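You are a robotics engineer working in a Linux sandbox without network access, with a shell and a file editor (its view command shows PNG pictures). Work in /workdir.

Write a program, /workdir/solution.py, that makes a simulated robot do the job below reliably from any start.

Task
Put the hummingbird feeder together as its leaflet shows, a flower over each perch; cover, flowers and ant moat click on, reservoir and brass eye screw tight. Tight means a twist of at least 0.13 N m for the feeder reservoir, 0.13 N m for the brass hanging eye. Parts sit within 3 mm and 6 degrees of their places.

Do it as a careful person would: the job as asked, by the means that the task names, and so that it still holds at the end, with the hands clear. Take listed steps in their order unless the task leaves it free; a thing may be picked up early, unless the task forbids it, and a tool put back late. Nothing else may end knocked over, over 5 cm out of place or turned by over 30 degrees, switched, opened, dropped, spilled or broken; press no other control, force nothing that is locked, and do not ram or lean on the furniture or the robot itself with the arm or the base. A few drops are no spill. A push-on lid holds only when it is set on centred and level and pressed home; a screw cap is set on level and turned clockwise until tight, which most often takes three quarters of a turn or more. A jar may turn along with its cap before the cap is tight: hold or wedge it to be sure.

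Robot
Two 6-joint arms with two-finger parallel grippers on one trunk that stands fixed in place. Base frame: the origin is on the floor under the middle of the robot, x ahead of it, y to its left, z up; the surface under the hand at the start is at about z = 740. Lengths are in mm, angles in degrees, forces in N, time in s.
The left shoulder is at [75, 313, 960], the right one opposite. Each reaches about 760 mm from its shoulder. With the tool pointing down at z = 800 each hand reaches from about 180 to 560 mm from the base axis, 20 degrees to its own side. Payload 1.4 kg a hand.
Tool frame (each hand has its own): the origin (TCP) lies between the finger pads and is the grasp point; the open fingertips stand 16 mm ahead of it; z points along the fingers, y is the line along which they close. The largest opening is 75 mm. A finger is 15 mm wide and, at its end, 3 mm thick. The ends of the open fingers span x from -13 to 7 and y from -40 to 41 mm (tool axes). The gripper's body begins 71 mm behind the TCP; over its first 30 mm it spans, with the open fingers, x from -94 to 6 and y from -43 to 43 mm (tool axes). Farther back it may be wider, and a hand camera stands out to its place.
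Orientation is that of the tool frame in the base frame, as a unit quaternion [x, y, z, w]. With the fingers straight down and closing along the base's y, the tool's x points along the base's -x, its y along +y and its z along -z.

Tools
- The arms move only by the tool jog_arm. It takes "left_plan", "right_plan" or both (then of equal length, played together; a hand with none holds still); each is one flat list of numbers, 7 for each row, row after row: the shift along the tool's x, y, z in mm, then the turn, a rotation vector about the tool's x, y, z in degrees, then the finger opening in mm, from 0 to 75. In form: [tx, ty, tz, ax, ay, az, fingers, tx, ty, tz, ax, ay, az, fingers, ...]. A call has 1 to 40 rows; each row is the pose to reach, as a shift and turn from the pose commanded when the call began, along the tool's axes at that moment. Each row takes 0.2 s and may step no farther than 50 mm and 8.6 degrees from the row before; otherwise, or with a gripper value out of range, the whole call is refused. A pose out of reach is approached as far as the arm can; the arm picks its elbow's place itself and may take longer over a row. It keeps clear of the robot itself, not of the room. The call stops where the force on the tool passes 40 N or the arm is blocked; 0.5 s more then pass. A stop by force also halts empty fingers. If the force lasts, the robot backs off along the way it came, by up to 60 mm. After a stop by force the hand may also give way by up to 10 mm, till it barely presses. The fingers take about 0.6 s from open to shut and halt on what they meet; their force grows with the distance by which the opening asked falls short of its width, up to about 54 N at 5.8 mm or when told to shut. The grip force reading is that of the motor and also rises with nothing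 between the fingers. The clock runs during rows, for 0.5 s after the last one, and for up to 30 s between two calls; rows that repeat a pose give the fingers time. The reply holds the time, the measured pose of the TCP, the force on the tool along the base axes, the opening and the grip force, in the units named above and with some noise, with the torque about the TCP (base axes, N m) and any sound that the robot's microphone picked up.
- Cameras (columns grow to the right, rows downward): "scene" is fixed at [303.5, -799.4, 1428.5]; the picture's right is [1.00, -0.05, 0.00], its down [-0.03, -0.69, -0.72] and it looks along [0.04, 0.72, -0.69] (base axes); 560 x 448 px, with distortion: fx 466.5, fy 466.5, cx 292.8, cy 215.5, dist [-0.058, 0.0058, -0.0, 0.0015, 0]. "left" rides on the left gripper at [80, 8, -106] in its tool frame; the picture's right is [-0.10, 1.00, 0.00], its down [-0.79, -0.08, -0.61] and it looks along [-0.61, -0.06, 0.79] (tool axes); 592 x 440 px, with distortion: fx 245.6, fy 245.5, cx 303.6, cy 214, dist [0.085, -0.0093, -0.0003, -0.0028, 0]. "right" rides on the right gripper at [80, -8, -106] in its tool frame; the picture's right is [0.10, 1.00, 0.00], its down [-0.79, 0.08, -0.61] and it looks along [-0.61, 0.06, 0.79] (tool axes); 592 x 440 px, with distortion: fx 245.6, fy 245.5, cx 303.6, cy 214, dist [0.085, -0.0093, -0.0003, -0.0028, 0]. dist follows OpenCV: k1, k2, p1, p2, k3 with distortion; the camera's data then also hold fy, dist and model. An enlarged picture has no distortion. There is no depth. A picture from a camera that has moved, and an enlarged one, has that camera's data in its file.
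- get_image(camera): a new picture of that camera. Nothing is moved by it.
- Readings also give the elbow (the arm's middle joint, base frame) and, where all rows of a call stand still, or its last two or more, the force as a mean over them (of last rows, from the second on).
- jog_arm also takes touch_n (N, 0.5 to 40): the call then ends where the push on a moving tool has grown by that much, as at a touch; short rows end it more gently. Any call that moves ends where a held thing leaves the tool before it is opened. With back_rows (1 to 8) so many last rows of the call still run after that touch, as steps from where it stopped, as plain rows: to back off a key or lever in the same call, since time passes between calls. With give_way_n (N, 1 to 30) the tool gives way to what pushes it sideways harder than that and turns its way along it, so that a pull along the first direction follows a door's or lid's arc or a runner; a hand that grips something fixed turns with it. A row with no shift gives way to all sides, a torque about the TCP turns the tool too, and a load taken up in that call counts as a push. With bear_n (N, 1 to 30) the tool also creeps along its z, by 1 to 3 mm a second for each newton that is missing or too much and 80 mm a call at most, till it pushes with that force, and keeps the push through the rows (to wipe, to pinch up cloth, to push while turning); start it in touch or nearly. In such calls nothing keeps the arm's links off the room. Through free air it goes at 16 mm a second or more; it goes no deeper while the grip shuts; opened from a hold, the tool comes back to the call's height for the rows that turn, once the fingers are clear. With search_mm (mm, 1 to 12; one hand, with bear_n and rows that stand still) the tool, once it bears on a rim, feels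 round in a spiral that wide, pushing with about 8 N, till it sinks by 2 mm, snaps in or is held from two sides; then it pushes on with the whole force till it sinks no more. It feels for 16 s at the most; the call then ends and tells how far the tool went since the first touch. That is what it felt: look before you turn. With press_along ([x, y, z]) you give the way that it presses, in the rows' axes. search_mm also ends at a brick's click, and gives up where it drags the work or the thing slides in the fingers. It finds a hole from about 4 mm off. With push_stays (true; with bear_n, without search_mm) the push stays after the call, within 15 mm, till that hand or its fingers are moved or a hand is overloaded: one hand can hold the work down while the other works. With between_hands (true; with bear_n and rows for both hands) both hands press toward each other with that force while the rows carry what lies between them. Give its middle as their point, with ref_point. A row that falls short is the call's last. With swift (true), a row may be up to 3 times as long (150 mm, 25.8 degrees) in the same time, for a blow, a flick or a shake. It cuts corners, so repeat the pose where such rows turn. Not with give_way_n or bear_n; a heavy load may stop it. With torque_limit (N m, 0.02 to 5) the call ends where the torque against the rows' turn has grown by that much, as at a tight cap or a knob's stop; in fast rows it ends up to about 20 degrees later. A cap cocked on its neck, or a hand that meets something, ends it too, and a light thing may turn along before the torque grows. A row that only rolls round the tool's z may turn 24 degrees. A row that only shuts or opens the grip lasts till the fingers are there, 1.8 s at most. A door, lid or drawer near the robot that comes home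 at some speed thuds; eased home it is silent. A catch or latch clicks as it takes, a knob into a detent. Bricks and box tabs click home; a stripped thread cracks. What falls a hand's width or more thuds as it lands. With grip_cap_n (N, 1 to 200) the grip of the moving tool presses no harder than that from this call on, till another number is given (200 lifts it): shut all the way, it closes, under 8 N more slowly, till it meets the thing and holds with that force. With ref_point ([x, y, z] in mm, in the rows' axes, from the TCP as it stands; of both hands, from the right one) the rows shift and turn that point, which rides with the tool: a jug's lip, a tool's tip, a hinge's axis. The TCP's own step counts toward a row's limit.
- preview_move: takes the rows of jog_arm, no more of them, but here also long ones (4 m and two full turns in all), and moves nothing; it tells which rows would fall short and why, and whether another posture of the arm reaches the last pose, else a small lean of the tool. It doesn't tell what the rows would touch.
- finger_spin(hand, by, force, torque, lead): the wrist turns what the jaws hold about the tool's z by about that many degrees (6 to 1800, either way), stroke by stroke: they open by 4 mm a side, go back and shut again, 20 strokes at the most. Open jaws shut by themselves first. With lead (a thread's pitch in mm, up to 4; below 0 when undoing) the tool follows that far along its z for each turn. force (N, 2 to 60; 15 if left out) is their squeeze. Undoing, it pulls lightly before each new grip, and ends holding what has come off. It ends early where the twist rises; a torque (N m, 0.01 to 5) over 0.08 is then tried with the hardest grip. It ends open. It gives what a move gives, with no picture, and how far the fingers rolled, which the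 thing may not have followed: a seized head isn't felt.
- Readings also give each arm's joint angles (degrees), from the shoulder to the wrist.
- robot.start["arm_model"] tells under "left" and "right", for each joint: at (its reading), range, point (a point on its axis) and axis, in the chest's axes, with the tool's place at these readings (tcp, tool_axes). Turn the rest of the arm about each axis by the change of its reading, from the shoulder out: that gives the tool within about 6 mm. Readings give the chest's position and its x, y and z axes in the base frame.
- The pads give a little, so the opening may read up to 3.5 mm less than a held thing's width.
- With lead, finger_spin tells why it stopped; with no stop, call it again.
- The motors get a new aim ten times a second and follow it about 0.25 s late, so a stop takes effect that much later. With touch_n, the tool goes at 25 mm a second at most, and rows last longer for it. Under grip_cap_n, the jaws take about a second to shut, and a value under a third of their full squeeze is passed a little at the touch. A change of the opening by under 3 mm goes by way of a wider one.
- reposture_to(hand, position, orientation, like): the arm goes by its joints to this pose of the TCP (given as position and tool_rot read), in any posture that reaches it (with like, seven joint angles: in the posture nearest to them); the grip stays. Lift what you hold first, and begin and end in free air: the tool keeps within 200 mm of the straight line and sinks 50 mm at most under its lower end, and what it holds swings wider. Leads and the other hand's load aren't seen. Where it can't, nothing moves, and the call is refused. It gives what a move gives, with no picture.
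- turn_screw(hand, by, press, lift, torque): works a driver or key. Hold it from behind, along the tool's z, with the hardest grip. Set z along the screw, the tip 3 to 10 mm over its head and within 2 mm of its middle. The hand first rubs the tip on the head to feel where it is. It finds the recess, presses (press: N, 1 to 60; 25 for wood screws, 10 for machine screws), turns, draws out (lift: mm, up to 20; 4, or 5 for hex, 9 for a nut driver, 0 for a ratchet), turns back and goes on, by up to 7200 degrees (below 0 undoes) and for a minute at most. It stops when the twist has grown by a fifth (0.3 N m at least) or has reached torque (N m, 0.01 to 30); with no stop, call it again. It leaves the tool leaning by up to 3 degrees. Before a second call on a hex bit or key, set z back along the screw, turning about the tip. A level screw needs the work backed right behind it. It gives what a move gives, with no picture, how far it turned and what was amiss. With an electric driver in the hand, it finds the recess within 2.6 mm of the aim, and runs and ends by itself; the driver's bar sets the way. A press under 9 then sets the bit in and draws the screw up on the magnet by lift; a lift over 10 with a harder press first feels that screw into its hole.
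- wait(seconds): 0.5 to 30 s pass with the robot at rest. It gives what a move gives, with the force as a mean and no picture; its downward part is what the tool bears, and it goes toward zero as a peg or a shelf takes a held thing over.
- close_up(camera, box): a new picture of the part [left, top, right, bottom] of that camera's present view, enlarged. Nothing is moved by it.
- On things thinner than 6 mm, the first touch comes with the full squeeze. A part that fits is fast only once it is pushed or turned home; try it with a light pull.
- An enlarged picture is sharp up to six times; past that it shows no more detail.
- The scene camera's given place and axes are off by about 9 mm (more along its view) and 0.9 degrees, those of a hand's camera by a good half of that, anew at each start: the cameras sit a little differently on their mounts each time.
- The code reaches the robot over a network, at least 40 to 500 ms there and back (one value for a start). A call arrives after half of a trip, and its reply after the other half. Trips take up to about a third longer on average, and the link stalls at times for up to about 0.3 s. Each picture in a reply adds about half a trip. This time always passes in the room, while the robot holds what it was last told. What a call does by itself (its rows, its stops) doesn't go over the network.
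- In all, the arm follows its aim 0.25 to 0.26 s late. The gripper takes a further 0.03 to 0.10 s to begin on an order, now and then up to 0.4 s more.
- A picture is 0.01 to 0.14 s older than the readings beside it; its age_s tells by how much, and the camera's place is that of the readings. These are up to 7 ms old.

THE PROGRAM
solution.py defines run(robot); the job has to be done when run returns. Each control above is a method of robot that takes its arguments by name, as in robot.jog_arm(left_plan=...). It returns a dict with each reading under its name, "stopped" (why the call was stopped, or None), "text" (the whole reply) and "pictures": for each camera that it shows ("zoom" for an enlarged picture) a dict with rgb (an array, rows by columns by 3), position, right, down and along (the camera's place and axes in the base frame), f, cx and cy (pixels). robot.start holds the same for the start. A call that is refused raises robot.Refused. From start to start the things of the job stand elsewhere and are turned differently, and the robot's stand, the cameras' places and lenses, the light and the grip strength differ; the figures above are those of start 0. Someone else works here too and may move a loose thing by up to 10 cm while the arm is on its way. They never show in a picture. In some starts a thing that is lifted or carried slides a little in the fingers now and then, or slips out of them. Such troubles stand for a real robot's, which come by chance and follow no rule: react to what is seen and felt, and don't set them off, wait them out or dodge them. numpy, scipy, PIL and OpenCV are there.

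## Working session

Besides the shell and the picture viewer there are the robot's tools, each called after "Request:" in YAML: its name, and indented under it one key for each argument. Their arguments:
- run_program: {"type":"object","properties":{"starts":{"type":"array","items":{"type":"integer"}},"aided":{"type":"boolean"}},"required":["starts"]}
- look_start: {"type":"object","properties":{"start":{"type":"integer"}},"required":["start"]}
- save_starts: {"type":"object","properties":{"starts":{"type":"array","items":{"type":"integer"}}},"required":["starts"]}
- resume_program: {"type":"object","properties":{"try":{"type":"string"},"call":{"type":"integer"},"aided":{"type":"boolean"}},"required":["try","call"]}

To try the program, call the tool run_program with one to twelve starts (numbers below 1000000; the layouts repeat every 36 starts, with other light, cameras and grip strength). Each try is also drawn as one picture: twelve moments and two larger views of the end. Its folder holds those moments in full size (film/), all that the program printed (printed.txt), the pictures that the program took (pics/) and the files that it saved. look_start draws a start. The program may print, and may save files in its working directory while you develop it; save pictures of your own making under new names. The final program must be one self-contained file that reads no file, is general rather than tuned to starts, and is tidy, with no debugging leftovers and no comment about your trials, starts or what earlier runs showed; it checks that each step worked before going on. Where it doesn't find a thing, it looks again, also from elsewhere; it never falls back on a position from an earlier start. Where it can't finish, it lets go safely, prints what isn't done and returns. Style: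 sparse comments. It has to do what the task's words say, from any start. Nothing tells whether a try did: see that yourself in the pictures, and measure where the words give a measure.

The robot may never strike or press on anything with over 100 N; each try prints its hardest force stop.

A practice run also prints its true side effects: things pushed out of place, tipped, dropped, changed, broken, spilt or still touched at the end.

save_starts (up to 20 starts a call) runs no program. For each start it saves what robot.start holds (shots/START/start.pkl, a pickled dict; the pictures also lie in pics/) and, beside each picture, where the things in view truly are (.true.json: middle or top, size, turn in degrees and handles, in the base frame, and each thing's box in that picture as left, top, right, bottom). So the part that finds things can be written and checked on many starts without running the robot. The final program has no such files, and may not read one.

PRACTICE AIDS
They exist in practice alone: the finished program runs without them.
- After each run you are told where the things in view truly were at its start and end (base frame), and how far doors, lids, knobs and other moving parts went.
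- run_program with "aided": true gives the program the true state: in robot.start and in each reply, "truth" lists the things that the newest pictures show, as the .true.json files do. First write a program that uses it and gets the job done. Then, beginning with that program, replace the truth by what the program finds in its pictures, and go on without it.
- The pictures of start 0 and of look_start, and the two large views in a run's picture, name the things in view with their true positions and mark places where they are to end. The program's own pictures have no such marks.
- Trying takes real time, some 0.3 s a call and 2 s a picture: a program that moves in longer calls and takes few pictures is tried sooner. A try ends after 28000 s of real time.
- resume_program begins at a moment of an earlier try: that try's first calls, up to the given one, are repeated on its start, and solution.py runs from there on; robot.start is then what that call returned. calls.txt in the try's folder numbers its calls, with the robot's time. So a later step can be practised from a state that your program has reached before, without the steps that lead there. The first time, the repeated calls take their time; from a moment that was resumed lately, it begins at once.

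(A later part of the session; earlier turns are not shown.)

```bash
cd /workdir; ls; wc -l src/*.py exp/*.py; ls runs | tail -50
```

```text
exp
mont.py
pics
runs
shots
solution.py
src
start0
tmp
   100 src/a_geom.py
   121 src/b_mesh.py
   107 src/c_parts.py
   202 src/d_vision.py
    66 src/e_kin.py
   208 src/f_arm.py
   175 src/g_world.py
   166 src/h_plan.py
   163 src/i_job.py
    18 exp/an1.py
    16 exp/an10.py
    14 exp/an11.py
    17 exp/an12.py
    16 exp/an13.py
    15 exp/an14.py
    15 exp/an15.py
     8 exp/an16.py
    22 exp/an17.py
     8 exp/an18.py
    44 exp/an2.py
    11 exp/an3.py
    16 exp/an4.py
    11 exp/an5.py
    15 exp/an6.py
    15 exp/an7.py
    12 exp/an8.py
    15 exp/an9.py
    32 exp/cal1.py
    40 exp/cal2.py
    32 exp/cal3.py
    24 exp/cal4.py
    79 exp/dev.py
     1 exp/devmod.py
    37 exp/fingerfit.py
    58 exp/lib0.py
    29 exp/models.py
    18 exp/plot.py
    76 exp/shapefit.py
    26 exp/steps.py
     9 exp/tr.py
    10 exp/tt.py
    20 exp/vz.py
  2087 total
005_start9
006_start0
007_start10
007_start16
007_start18
007_start2
008_start16
008_start18
008_start2
009_start16
009_start18
010_start16
011_start36
011_start37
011_start39
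011_start40
011_start41
011_start42
011_start43
011_start46
011_start48
011_start53
011_start54
011_start55
012_start16
013_start16
014_start16
015_start16
016_start16
017_start16
018_start16
019_start16
020_start16
021_start16
022_start16
023_start16
024_start16
025_start16
026_start16
027_start16
028_start16
029_start16
030_start16
031_start16
032_start16
033_start16
034_start16
035_start16
036_start16
037_start16
```

```bash
cd /workdir; cat src/a_geom.py src/b_mesh.py src/c_parts.py
```

```text
"""Assembles the hummingbird feeder in the order of its leaflet.

Lengths are in mm and angles in degrees. A pose is a 4 x 4 matrix in the base frame.
"""
import functools
import itertools

import cv2
import numpy as np
from scipy.spatial import ConvexHull
from scipy.spatial.transform import Rotation

TABLE = 740.0
UP = np.array([0.0, 0.0, 1.0])
DOWN = np.diag([-1.0, 1.0, -1.0])
HANDS = ("left", "right")
norm = np.linalg.norm


# ---------------------------------------------------------------- poses

def rot(vector):
    return cv2.Rodrigues(np.radians(np.asarray(vector, float)))[0]


def rot_x(angle):
    return rot([angle, 0, 0])


def rot_y(angle):
    return rot([0, angle, 0])


def rot_z(angle):
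    return rot([0, 0, angle])


def rotvec(R):
    return Rotation.from_matrix(R).as_rotvec(degrees=True)


def pose(R=None, p=(0, 0, 0)):
    T = np.eye(4)
    if R is not None:
        T[:3, :3] = R
    T[:3, 3] = p
    return T


def inv(T):
    return pose(T[:3, :3].T, -T[:3, :3].T @ T[:3, 3])


def apply(T, points):
    return np.asarray(points, float) @ T[:3, :3].T + T[:3, 3]


def shifted(T, by):
    return pose(T[:3, :3], T[:3, 3] + by)


def raised(T, by):
    return shifted(T, UP * by)


def nudged(T, d):
    """T shifted by d[:3] and turned about its own origin by d[3:]."""
    return pose(rot(d[3:]) @ T[:3, :3], T[:3, 3] + d[:3])


def gap(A, B):
    """The nudge that takes A to B."""
    return np.r_[B[:3, 3] - A[:3, 3], rotvec(B[:3, :3] @ A[:3, :3].T)]


def unit(v):
    return v / (norm(v, axis=-1, keepdims=True) + 1e-12)


def wrap(angle, period=360.0):
    return (angle + period / 2) % period - period / 2


def heading(v):
    return np.degrees(np.arctan2(v[1], v[0]))


def angle_between(a, b):
    return np.degrees(np.arccos(np.clip(unit(a) @ unit(b), -1, 1)))


def swing(a, b):
    """The shortest rotation that takes direction a to direction b."""
    return rot(unit(np.cross(a, b)) * angle_between(a, b))


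def levelled(T):
    return pose(swing(T[:3, 2], UP) @ T[:3, :3], T[:3, 3])


# ---------------------------------------------------------------- shapes

def lathe(profile, n=48, lobes=0):
    """A solid of revolution from (radius, height[, lobe depth]) points, listed outside upward."""
    a = np.arange(n) * 2 * np.pi / n
    V, F = [], []
    for point in profile:
        r = max(point[0], 0.01) + (point[2] * np.cos(lobes * a) if len(point) > 2 else 0)
        V.append(np.c_[r * np.cos(a), r * np.sin(a), np.full(n, point[1])])
    i, j = np.arange(n), (np.arange(n) + 1) % n
    for k in range(0, n * (len(profile) - 1), n):
        F += [np.c_[k + i, k + j, k + n + j], np.c_[k + i, k + n + j, k + n + i]]
    return np.vstack(V), np.vstack(F)


def hull(points):
    V = np.asarray(points, float)
    shell = ConvexHull(V)
    F = shell.simplices.copy()
    flip = np.sum(np.cross(V[F[:, 1]] - V[F[:, 0]], V[F[:, 2]] - V[F[:, 0]]) * shell.equations[:, :3], 1) < 0
    F[flip] = F[flip, ::-1]
    return V, F


def box(xs, ys, zs, r=0.0):
    """A box whose edges are rounded with radius r."""
    signs = np.array(list(itertools.product((-1, 1), repeat=3)), float)
    span = np.array([xs, ys, zs], float)
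    core = span.mean(1) + signs * ((span[:, 1] - span[:, 0]) / 2 - r)
    if r == 0:
        return core, hull(signs)[1]
    octant = unit(np.array([d for d in itertools.product((0, 1, 2), repeat=3) if max(d) == 2], float) + 0.02)
    bulge = signs[:, None] * octant
    return (core[:, None] + r * bulge).reshape(-1, 3), hull((signs[:, None] + 0.3 * bulge).reshape(-1, 3))[1]


def arc(r, z, radius, start, end, n=4):
    return [(r + radius * np.cos(a), z + radius * np.sin(a)) for a in np.radians(np.linspace(start, end, n))]


def circle(r, z, x=0.0, n=32):
    a = np.arange(n) * 2 * np.pi / n
    return np.c_[x + r * np.cos(a), r * np.sin(a), np.full(n, z)]


def placed(piece, T):
    return apply(T, piece[0]), piece[1]


class Shape:
    """Triangles with their edges, and closed lines that are drawn on them."""

    def __init__(self, colour, pieces, lines=(), creases=True):
        self.colour, self.pieces, self.lines = colour, pieces, lines
        starts = np.cumsum([0] + [len(v) for v, _ in pieces])
        V = np.vstack([v for v, _ in pieces])
        self.F = F = np.vstack([f + s for (_, f), s in zip(pieces, starts)])
        self.N = unit(np.cross(V[F[:, 1]] - V[F[:, 0]], V[F[:, 2]] - V[F[:, 0]]))
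        halves = np.sort(np.vstack([F[:, [0, 1]], F[:, [1, 2]], F[:, [2, 0]]]), 1)
        order = np.lexsort(halves.T)
        halves, face = halves[order], order % len(F)
        twin = np.flatnonzero((halves[1:] == halves[:-1]).all(1))
        self.E, self.sides = halves[twin], np.c_[face[twin], face[twin + 1]]
        self.sharp = np.sum(self.N[self.sides[:, 0]] * self.N[self.sides[:, 1]], 1) < 0.75
        self.creases = creases
        self.L = np.zeros((0, 2), int)
        for line in lines:
            i = len(V) + np.arange(len(line))
            V, self.L = np.vstack([V, line]), np.vstack([self.L, np.c_[i, np.roll(i, -1)]])
        self.V = V
        self.shell = V[ConvexHull(V).vertices]
        self.middle = (V.min(0) + V.max(0)) / 2
        self.radius = norm(V - self.middle, axis=1).max()

    def screen(self, T):
        """Per facing triangle, the map from a point in the camera's frame to its three weights."""
        A, B, C = apply(T, self.V)[self.F].transpose(1, 0, 2)
        M = np.stack([np.cross(B, C), np.cross(C, A), np.cross(A, B)])
        det = np.sum(A * M[0], 1)
        facing = det < -1e-6
        return (M[:, facing] / det[facing, None]).astype(np.float32)

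    def edges(self, T, spacing):
        """Points on the edges that may show from a camera at the origin, with their directions."""
        V, N = apply(T, self.V), self.N @ T[:3, :3].T
        facing = -np.sum(N * unit(V[self.F[:, 0]]), 1)[self.sides]
        front = facing > 0
        rim = front[:, 0] != front[:, 1]
        pick = np.flatnonzero(rim | (self.sharp & front[:, 0] & self.creases))
        E = np.vstack([self.E[pick], self.L])
        a, b = V[E[:, 0]], V[E[:, 1]]
        across = unit(np.cross(a, b))
        outward = N[self.sides[pick, np.argmin(facing[pick], 1)]] + 0.1 * N[self.sides[pick]].sum(1)
        smooth = np.flatnonzero(~self.sharp[pick])
        across[:len(pick)] *= np.sign(np.sum(across[:len(pick)] * outward, 1))[:, None]
        across[smooth] = unit(N[self.sides[pick[smooth]]].sum(1))
        length = np.r_[0, np.cumsum(norm(unit(b) - unit(a), axis=1))]
        at = np.arange(spacing / 2, length[-1], spacing)
        k = np.searchsorted(length, at) - 1
        t = ((at - length[k]) / (length[k + 1] - length[k]))[:, None]
        grazing = self.sharp & (front & (facing < 0.3)).any(1)
        kinds = np.vstack([np.c_[rim, grazing, rim & False][pick], np.tile([False, False, True], (len(self.L), 1))])
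        return a[k] * (1 - t) + b[k] * t, across[k], kinds[k].T, (E[k], t)


def covered(screen, points, margin=None):
    """Which points lie behind a screen's triangles; with no margin, anywhere on a ray through them."""
    p = points.astype(np.float32)
    a, b, c = (p @ m.T for m in screen)
    hit = (a >= 0) & (b >= 0) & (c >= 0)
    if margin is not None:
        hit &= a + b + c > (1 + margin / norm(p, axis=1))[:, None]
    return hit.any(1)


def joined(members):
    """One shape from (shape, pose) pairs of one colour."""
    return Shape(members[0][0].colour, [placed(piece, T) for shape, T in members for piece in shape.pieces],
                 [apply(T, line) for shape, T in members for line in shape.lines])


# ---------------------------------------------------------------- the parts

QUARTERS = [pose(rot_z(a)) for a in (0, 90, 180, 270)]


def square(x, half, z):
    return [(x - half, -half, z), (x + half, -half, z), (x + half, half, z), (x - half, half, z)]


SHAPES = {
    "base": Shape("red", [lathe([(0, 0), (59, 0), (59, 28), (55.8, 28)] + arc(53.8, 5, 2, 0, -90) + [(0, 3)], 72)]
                  + [placed(box((57.5, 79.5), (-10.5, 10.5), (0, 16.5)), T) for T in QUARTERS],
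                  [apply(T, square(69, 4.5, 16.5)) for T in QUARTERS]),
    "cover": Shape("red", [lathe([(7.9, 0), (55, 0), (55, 7.2), (59.5, 7.2), (59.5, 10.3), (57, 12.5), (21, 12.5),
                                  (21, 33), (15.4, 33), (15.4, 14.9), (7.9, 14.9), (7.9, 0)], 72)],
                   [apply(T, circle(5, 12.5, 41, 20)) for T in QUARTERS]),
    "perch": Shape("green", [box((-6.9, 6.9), (-6.9, 6.9), (0, 13.8), 1.4), box((-4.05, 4.05), (-4.05, 4.05), (-11.5, 2), 0.8),
                             box((0, 35), (-2.85, 2.85), (3, 8.7), 1.2),
                             placed(lathe(arc(0, -12, 3, -90, 0) + arc(0, 12, 3, 0, 90), 12), pose(rot_x(90), (35, 0, 5.8)))],
                   creases=False),
    "flower": Shape("yellow", [lathe([(0, 0), (3.5, 0), (4.5, 1), (4.5, 9), (9, 9), (10.5, 12.5, 0.4), (11.3, 15.3, 2),
                                      (13, 20.9, 1.6), (12.9, 21, 1.6), (2, 16.9), (0, 16.9)], 48, 6)],
                    [circle(2, 17.2, n=12)]),
    "gasket": Shape("black", [lathe([(8, 0), (14.5, 0), (14.5, 5.6), (8, 5.6), (8, 0)])]),
    "reservoir": Shape("clear", [lathe([(0, 0), (14.2, 0), (14.2, 19.3), (27.7, 39.2)] + arc(22.1, 109.1, 5.6, 0, 90)
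                                       + [(8, 114.7), (8, 124), (0, 124)])],
                       [circle(28, z, n=48) for z in (53.8, 73.5, 93.3)]),
    "moat": Shape("red", [lathe([(0, 0), (16, 0), (16, 12), (23.1, 12), (26.5, 34), (23.4, 34), (20.5, 14), (7, 14),
                                 (7, 34), (3, 34), (3, 41), (2, 42), (0, 42)])]),
    "eye": Shape("brass", [lathe([(0, 0), (8.85, 0), (8.85, 10), (4, 13), (0, 13)], 32),
                           placed(lathe(arc(11.8, 0, 2.35, -180, 180, 11), 32), pose(rot_x(90), (0, 0, 26)))]),
}


def fingers(width, length=5):
    """The two fingers in the tool's frame."""
    levels = ((16, 3.9, -6.4, 0, 0, 1.5, 1.7), (12.9, 7, -9.8, 0, 0, 1.8, 2), (-14.1, 7.3, -32, 0.2, 0.6, 6.4, 6.5),
              (-37.7, 7.4, -57.9, 2.5, 3.5, 16, 18), (-62, 7.4, -100, 3, 3.5, 27, 27))
    V = np.array([(x, width / 2 + y, z) for z, front, back, a, b, c, d in levels[:length]
                  for x, y in ((front, a), (front, c), (back, d), (back, b))])
    F = [(0, 1, 2), (0, 2, 3)]
    for k, i in itertools.product(range(0, len(V) - 4, 4), range(4)):
        j = (i + 1) % 4
        F += [(k + i, k + 4 + j, k + j), (k + i, k + 4 + i, k + 4 + j)]
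    F = np.array(F)
    return Shape("dark", [(V, F), (V * (1, -1, 1), F[:, ::-1])], creases=False)


PALM = Shape("dark", [box((-100, 9), (-62, 62), (-100, -60))])


class Tube:
    def __init__(self, outer, low, high, inner=None):
        self.radii = (-outer if inner is None else inner, outer)
        self.span = np.array([self.radii, (low, high)], float)

    def distance(self, p):
        return distance_to_span(np.stack([np.hypot(p[..., 0], p[..., 1]), p[..., 2]], -1), self.span)


class Block:
    def __init__(self, xs, ys, zs, R=np.eye(3)):
        self.span, self.R = np.array([xs, ys, zs], float), R

    def distance(self, p):
        return distance_to_span(p @ self.R, self.span)


def distance_to_span(p, span):
    d = np.maximum(span[:, 0] - p, p - span[:, 1])
    return norm(np.maximum(d, 0), axis=-1) + np.minimum(d.max(-1), 0)


SOLIDS = {
    "base": [Tube(59, 0, 28, 55.8), Tube(59, 0, 3)]
            + [Block((57, 79.5), (-10.5, 10.5), (0, 16.5), T[:3, :3]) for T in QUARTERS],
    "cover": [Tube(59.5, 0, 12.5), Tube(21, 0, 33, 15.4)],
    "perch": [Block((-7, 7), (-7, 7), (0, 14)), Block((-4, 4), (-4, 4), (-12, 0)),
              Block((0, 35), (-3, 3), (3, 9)), Block((32, 38), (-15, 15), (3, 9))],
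    "flower": [Tube(4.5, 0, 9), Tube(11, 9, 15), Tube(14, 15, 21)],
    "gasket": [Tube(14.5, 0, 5.6)],
    "reservoir": [Tube(14.2, 0, 20), Tube(21, 20, 30), Tube(28, 30, 115), Tube(8, 115, 124)],
    "moat": [Tube(16, 0, 12), Tube(26.5, 12, 34), Tube(3, 34, 42)],
    "eye": [Tube(9, 0, 12), Block((-14.2, 14.2), (-2.4, 2.4), (12, 40.2))],
    "board": [Block((-125, 125), (-75, 75), (0, 19))],
    "stand": [Tube(36, 0, 17)],
    "robot": [Block((-300, 163), (-440, 440), (70, 142))]
             + [Block((-20, 150), (y - 80, y + 80), (100, 300)) for y in (-300, 300)],
    "leaflet": [Block((-4, 200), (-212, 212), (0, 330), rot_y(36))],
}
COUNTS = {"base": 1, "cover": 1, "perch": 4, "flower": 4, "gasket": 1, "reservoir": 1, "moat": 1, "eye": 1}
# The turn about its own axis after which a part looks the same; 0 for any turn.
SYMMETRY = {"base": 90, "cover": 90, "perch": 360, "flower": 60, "gasket": 0, "reservoir": 0, "moat": 0, "eye": 180}
# What each part goes on, and where.
SEATS = {
    "cover": ("base", [pose(p=(0, 0, 21.2))]),
    "perch": ("base", [T @ pose(p=(69, 0, 16.5)) for T in QUARTERS]),
    "flower": ("cover", [T @ pose(p=(41, 0, 3.3)) for T in QUARTERS]),
    "gasket": ("cover", [pose(p=(0, 0, 14))]),
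    "reservoir": ("cover", [pose(p=(0, 0, 20.5))]),
    "moat": ("reservoir", [pose(p=(0, 0, 115))]),
    "eye": ("moat", [pose(p=(0, 0, 34))]),
}
# How far above its seat a part meets the rim of its hole.
ENTRY = {"cover": 6.8, "perch": 11.5, "flower": 9, "gasket": 19, "reservoir": 12.5, "moat": 9, "eye": 8}
```

```bash
cd /workdir; cat src/d_vision.py src/e_kin.py
```

```text
# ---------------------------------------------------------------- pictures

TABLE_COLOUR = np.array([1.14, 1.0, 0.74])
# For each colour: a mix of red, green and blue that the table lacks, and its least share of the brightness.
KEYS = {
    "red": ((1.0, -1.55, 0.55), 0.22),
    "green": ((-1.0, 1.55, -0.55), 0.22),
    "yellow": ((0.0, 0.62, -1.0), 0.2),
    "brass": ((0.0, 0.62, -1.0), 0.2),
    "clear": ((-0.65, 0.0, 1.0), 0.1),
    "black": ((-0.33, -0.34, -0.33), 0.0),
    "dark": ((-0.6, -0.4, 0.0), 0.0),
}


def soft(x):
    return np.clip(0.5 + 0.5 * x, 0, 1)


def likeness(rgb, colour):
    """How much the pixels look like a colour, from 0 to 1."""
    mix, least = KEYS[colour]
    r, g, b = rgb[..., 0], rgb[..., 1], rgb[..., 2]
    bright = (r + g + b) / 3 + 4
    if colour == "black":
        return soft((0.42 - (r - b) / bright) / 0.12) * soft((85 - bright) / 15)
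    if colour == "dark":
        return soft(np.log(85 / bright) / 0.7)
    p = soft(((mix[0] * r + mix[1] * g + mix[2] * b) / bright - least) / (0.14 if colour == "clear" else 0.09))
    if colour in ("yellow", "brass"):
        p = p * soft((2.3 - r / (g + 2)) / 0.2)
    return p


class View:
    """A picture and the pose T of the camera that took it."""

    def __init__(self, picture, balance=1.0):
        self.rgb = cv2.GaussianBlur(picture["rgb"].astype(np.float32), (0, 0), 0.7) * np.float32(balance)
        self.size = np.array(self.rgb.shape[1::-1])
        self.f = picture["f"]
        self.scale = np.array([self.f, picture.get("fy", self.f)])
        self.centre = np.array([picture["cx"], picture["cy"]]) + PIXEL_ORIGIN
        self.dist = np.array(picture.get("dist", np.zeros(5)), float)
        axes = np.array([picture["right"], picture["down"], picture["along"]], float).T
        self.T = pose(Rotation.from_matrix(axes).as_matrix(), picture["position"])
        self.screens = []

    def hide(self, shape, T, spare):
        """Notes a shape that may hide others, give or take spare mm."""
        self.screens.append((shape.screen(inv(self.T) @ T), spare))

    def pixels(self, points):
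        """Pixels of points in the camera's frame."""
        x, y = (points[..., :2] / np.maximum(points[..., 2:], 1.0)).T
        k1, k2, p1, p2, _ = self.dist
        r2 = np.minimum(x * x + y * y, 4.0)
        radial = 1 + k1 * r2 + k2 * r2 * r2
        return np.array([x * radial + 2 * p1 * x * y + p2 * (r2 + 2 * x * x),
                         y * radial + 2 * p2 * x * y + p1 * (r2 + 2 * y * y)]).T * self.scale + self.centre

    def project(self, points):
        return self.pixels(apply(inv(self.T), points))

    def inside(self, pixels, border=0):
        return ((pixels >= border) & (pixels <= self.size - 1 - border)).all(-1)

    def rays(self, pixels):
        x = (np.asarray(pixels, float).reshape(-1, 1, 2) - self.centre) / self.scale
        x = cv2.undistortPoints(x, np.eye(3), self.dist)[:, 0]
        return unit(np.c_[x, np.ones(len(x))]) @ self.T[:3, :3].T

    def on_level(self, pixels, z):
        rays = self.rays(pixels)
        return self.T[:3, 3] + rays * (z - self.T[2, 3]) / np.minimum(rays[:, 2:], -1e-3)

    def sample(self, pixels):
        u = np.asarray(pixels, np.float32)
        return cv2.remap(self.rgb, u[..., 0], u[..., 1], cv2.INTER_LINEAR, borderMode=cv2.BORDER_REPLICATE)

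    def silhouette(self, shape, T, shrink=1):
        mask = np.zeros(self.size[::-1] // shrink, np.uint8)
        corners = np.round((self.project(apply(T, shape.V)) + 0.5) * 16 / shrink - 8).clip(-1e5, 1e5)
        facing = np.sum(shape.N * (shape.V[shape.F[:, 0]] - apply(inv(T), self.T[:3, 3])), 1) < 0
        for triangle in corners.astype(np.int32)[shape.F[facing]]:
            cv2.fillConvexPoly(mask, triangle, 1, shift=4)
        return mask


class Outline:
    """The edges of a shape that a view should show, sampled as points on the shape."""

    def __init__(self, view, shape, T, spacing=5.0):
        self.view, self.colour = view, shape.colour
        C = inv(view.T) @ T
        P, across, (rim, grazing, line), (edge, along) = shape.edges(C, spacing / view.f)
        normal = unit(view.pixels(P + 0.01 * across) - view.pixels(P))
        step = across * norm(P, axis=1)[:, None] / view.f
        screen = shape.screen(C)
        keep = np.flatnonzero(P[:, 2] > 10)
        keep = keep[~covered(screen, P[keep], 0.7)]
        self.whole = max(len(keep), 1)
        keep = keep[view.inside(view.pixels(P[keep]), 3)]
        for other, spare in view.screens:
            for side in (-1, 1):
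                clear = P[keep] + side * (spare * across[keep] + 2 * step[keep])
                keep = keep[~covered(other, clear, -6.0)]
        self.points, self.normal = apply(inv(C), P[keep]), normal[keep]
        self.edge, self.along = edge[keep], along[keep]  # dev
        outer = rim[keep] & ~covered(screen, P[keep] + 2.5 * step[keep])
        # A wall seen at a glancing angle mirrors the table, so the colour may end at either of its edges.
        self.outer = outer | (grazing[keep] & ~rim[keep])
        self.stripe = line[keep] & (shape.colour == "clear")
        self.worth = np.where(outer & ~grazing[keep] | self.stripe, 1.0, 0.35)

    def search(self, T, reach, inner):
        """Finds the picture's edge near each point; returns its pixel and how clear it is."""
        view = self.view
        at = view.project(apply(T, self.points))
        step = max(0.7, reach / 14)
        offsets = np.arange(-int(reach / step) - 4, int(reach / step) + 5) * step
        line = at[:, None] + offsets[:, None] * self.normal[:, None]
        tangent = self.normal[:, None, ::-1] * (1.3, -1.3)
        rgb = (view.sample(line) + view.sample(line + tangent) + view.sample(line - tangent)) / 3
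        like, key, bright = likeness(rgb, self.colour), rgb @ np.float32(KEYS[self.colour][0]), rgb.mean(2) + 12
        level = (bright[:, :-6] + bright[:, 6:]) / 2
        drop = (key[:, 2:-4] - key[:, 4:-2]) / level
        score = np.clip(drop, 0, None) * np.clip(like[:, :-6] - like[:, 6:], 0, 1) * self.outer[:, None] * 6
        if self.colour == "clear":
            red = (rgb[..., 0] - rgb[..., 1]) / bright
            ridge = red[:, 3:-3] - np.maximum(red[:, :-6], red[:, 6:])
            score = np.where(self.stripe[:, None], 5 * np.clip(ridge, 0, None), 2.5 * score)
        if inner:
            change = norm(rgb[:, 2:-4] - rgb[:, 4:-2], axis=2) / level
            plain = 2 * change * np.maximum(like[:, :-6], like[:, 6:] * ~self.outer[:, None])
            score = np.where((score.max(1) > 0.25)[:, None], score, np.minimum(plain, 0.25 + 0.1 * plain))
        offsets = offsets[3:-3]
        k = 1 + np.argmax((np.sqrt(score) * np.exp(-0.5 * (offsets / reach) ** 2))[:, 1:-1], 1)
        a, b, c = (score[np.arange(len(k)), k + d] for d in (-1, 0, 1))
        fine = np.clip(0.5 * (a - c) / np.minimum(a - 2 * b + c, -1e-6), -1, 1)
        out = offsets[k] + fine * step + EDGE_BIAS * self.outer
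        return at + out[:, None] * self.normal, np.clip((b - 0.06) / 0.4, 0, 1)

    def misfit(self, T, found):
        """Each point's distance from its edge in pixels, and its change with a nudge of T."""
        view, world = self.view, apply(T, self.points)
        P = apply(inv(view.T), world)
        at = view.pixels(P)
        slope = np.stack([np.sum((view.pixels(P + 0.01 * d) - at) * self.normal, 1) * 100
                          for d in view.T[:3, :3]], 1)
        return (np.sum((found - at) * self.normal, 1),
                np.c_[slope, np.radians(np.cross(world - T[:3, 3], slope))])


class Fit:
    """A shape's pose T, how well it is known (info), and the share of its edges that agree (score)."""

    def __init__(self, T, info=np.zeros((6, 6)), score=0.0, shown=0.0):
        self.T, self.info, self.score, self.shown = T, info, score, shown

    def blend(self, T, spread):
        """The pose that best agrees with the fit and with T, which is known to within spread."""
        prior = np.diag(1.0 / np.square(spread))
        return nudged(self.T, np.linalg.solve(self.info + prior, prior @ gap(self.T, T)))


def fit(views, shapes, T, reach=4.0, slack=(8, 8, 8, 10, 10, 10), rounds=7):
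    """Moves a shape until its edges lie on those of the views; slack is how far off T may be.

    A glossy rim makes a part look thinner or thicker, so the outline may also swell by some tenths of a mm.
    """
    prior, anchor, swell = np.diag(1.0 / np.square(np.r_[slack, 0.2])), T, 0.0
    for n in range(rounds):
        late = n >= rounds - 3
        matches = []
        for view, shape in zip(views, shapes if isinstance(shapes, list) else [shapes] * len(views)):
            per_mm = view.f / norm(T[:3, 3] - view.T[:3, 3])
            pixels = max(2.5, per_mm * max(0.55, reach * 0.55 ** max(n - 1, 0)))
            outline = Outline(view, shape, T, np.clip(shape.radius * per_mm / (40 if late else 16), 1.5, 12))
            if len(outline.points) > 5:
                matches.append((outline, per_mm, pixels / 3) + outline.search(T, pixels, late))
        if not matches:
            return Fit(T)
        for _ in range(3):
            info, pull = np.zeros((7, 7)), np.zeros(7)
            agree = seen = whole = 0
            for outline, per_mm, spread, found, clear in matches:
                error, slope = outline.misfit(T, found)
                error, slope = error - swell * per_mm * outline.outer, np.c_[slope, per_mm * outline.outer]
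                worth = outline.worth
                weight = np.sqrt(worth) * clear / (1 + (error / spread) ** 2) ** 2 / spread ** 2 * min(1, 40 / len(error))
                info += slope.T @ (slope * weight[:, None])
                pull += slope.T @ (error * weight)
                agree += worth @ ((np.abs(error) < max(1.6, 0.3 * per_mm)) & (clear > 0.25))
                seen += worth.sum()
                whole += worth.sum() * outline.whole / len(error)
            step = np.linalg.solve(info + prior, pull + prior @ np.r_[gap(T, anchor), -swell])
            T, swell = nudged(T, step[:6]), swell + step[6]
    info = info[:6, :6] - np.outer(info[6, :6], info[6, :6]) / (info[6, 6] + prior[6, 6])
    return Fit(T, info, agree / seen, seen / whole)


# ---------------------------------------------------------------- kinematics

# The left arm; the right one is its mirror image. Per joint: the step to it, its axis and its sense.
SHOULDER = np.array([60.0, 300.0, 960.0])
LINKS = (((0, 0, 0), 2, -1), ((20, 0, 0), 1, 1), ((0, 0, 264), 1, 1),
         ((-60, 0, 245), 1, 1), ((0, 0, 74), 0, -1), ((0, 0, 0), 1, 1))
FLANGE = pose(rot_x(90), (44, -166.3, 0))
LIMITS = np.array([(-148, 173), (-88, 118), (2, 175), (-88, 88), (2, 178), (-118, 118)], float)
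JOINTS = [0, 1, 3, 4, 5, 6]
MIRROR = {"left": np.ones(4), "right": np.array([1.0, -1.0, 1.0, 1.0])}


def spins(axis, angles):
    """Poses that turn about one coordinate axis."""
    a, i, j = np.radians(angles), (axis + 1) % 3, (axis + 2) % 3
    T = np.tile(np.eye(4), np.shape(a) + (1, 1))
    T[..., i, i] = T[..., j, j] = np.cos(a)
    T[..., j, i], T[..., i, j] = np.sin(a), -np.sin(a)
    return T


def forward(hand, q):
    """The tool's pose, and the joints' axes and places, for joint angles q[..., 6]."""
    T, axes, places, m = pose(p=SHOULDER), [], [], MIRROR[hand]
    for j, (step, axis, sense) in enumerate(LINKS):
        turn = spins(axis, sense * q[..., j])
        turn[..., :3, 3] = step
        T = T @ turn
        axes.append(sense * T[..., :3, axis] * m[:3] * m[1])
        places.append(T[..., :3, 3] * m[:3])
    return T @ FLANGE * np.outer(m, m), np.stack(axes, -2), np.stack(places, -2)


def inverse(hand, T):
    """Joint angles for tool poses T[..., 4, 4], and how many degrees they keep from their limits."""
    m = MIRROR[hand]
    wrist = T * np.outer(m, m) @ inv(FLANGE)
    x, y, z = np.moveaxis(wrist[..., :3, 3] - SHOULDER, -1, 0)
    q0 = -np.degrees(np.arctan2(y, x))
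    R = spins(2, q0) @ wrist
    pitch = np.arctan2(R[..., 0, 1], R[..., 2, 1]) + np.pi
    r, z = np.hypot(x, y) - 20 - 74 * np.sin(pitch), z - 74 * np.cos(pitch)
    upper, lower, kink = 264, np.hypot(60, 245), np.arctan2(60, 245)
    bend = np.arccos(np.clip((r * r + z * z - upper ** 2 - lower ** 2) / (2 * upper * lower), -1, 1))
    q1 = np.arctan2(r, z) - np.arctan2(lower * np.sin(bend), upper + lower * np.cos(bend))
    q = np.degrees(np.stack([np.radians(q0), q1, bend + kink, pitch - q1 - bend - kink,
                             np.arccos(np.clip(R[..., 1, 1], -1, 1)), np.arctan2(-R[..., 1, 0], R[..., 1, 2])], -1))
    spare = np.minimum(q - LIMITS[:, 0], LIMITS[:, 1] - q).min(-1)
    return q, np.minimum(spare, np.minimum(np.degrees(bend) - 12, 70 - np.abs(q[..., 4] - 90)))


def leverage(axes, places, point):
    """The nudge at a point per degree about each axis, as columns."""
    return np.vstack([np.radians(np.cross(axes, point - places)).T, axes.T])


def gravity(hand, q):
    """The torque of the arm's own weight on each joint, in N m."""
    T, axes, places = forward(hand, q)
    hand_middle = T[..., :3, 3] + T[..., :3, :3] @ (-44, 0, -110)
    masses = ((1, 1.2, places[..., 1:3, :].mean(-2)), (2, 0.9, places[..., 2:4, :].mean(-2)),
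              (4, 0.8, places[..., 4, :]), (5, 0.9, hand_middle))
    return sum(kg * (np.arange(6) <= last) * np.sum(np.cross(at[..., None, :] - places, -0.00981 * UP) * axes, -1)
               for last, kg, at in masses)
```

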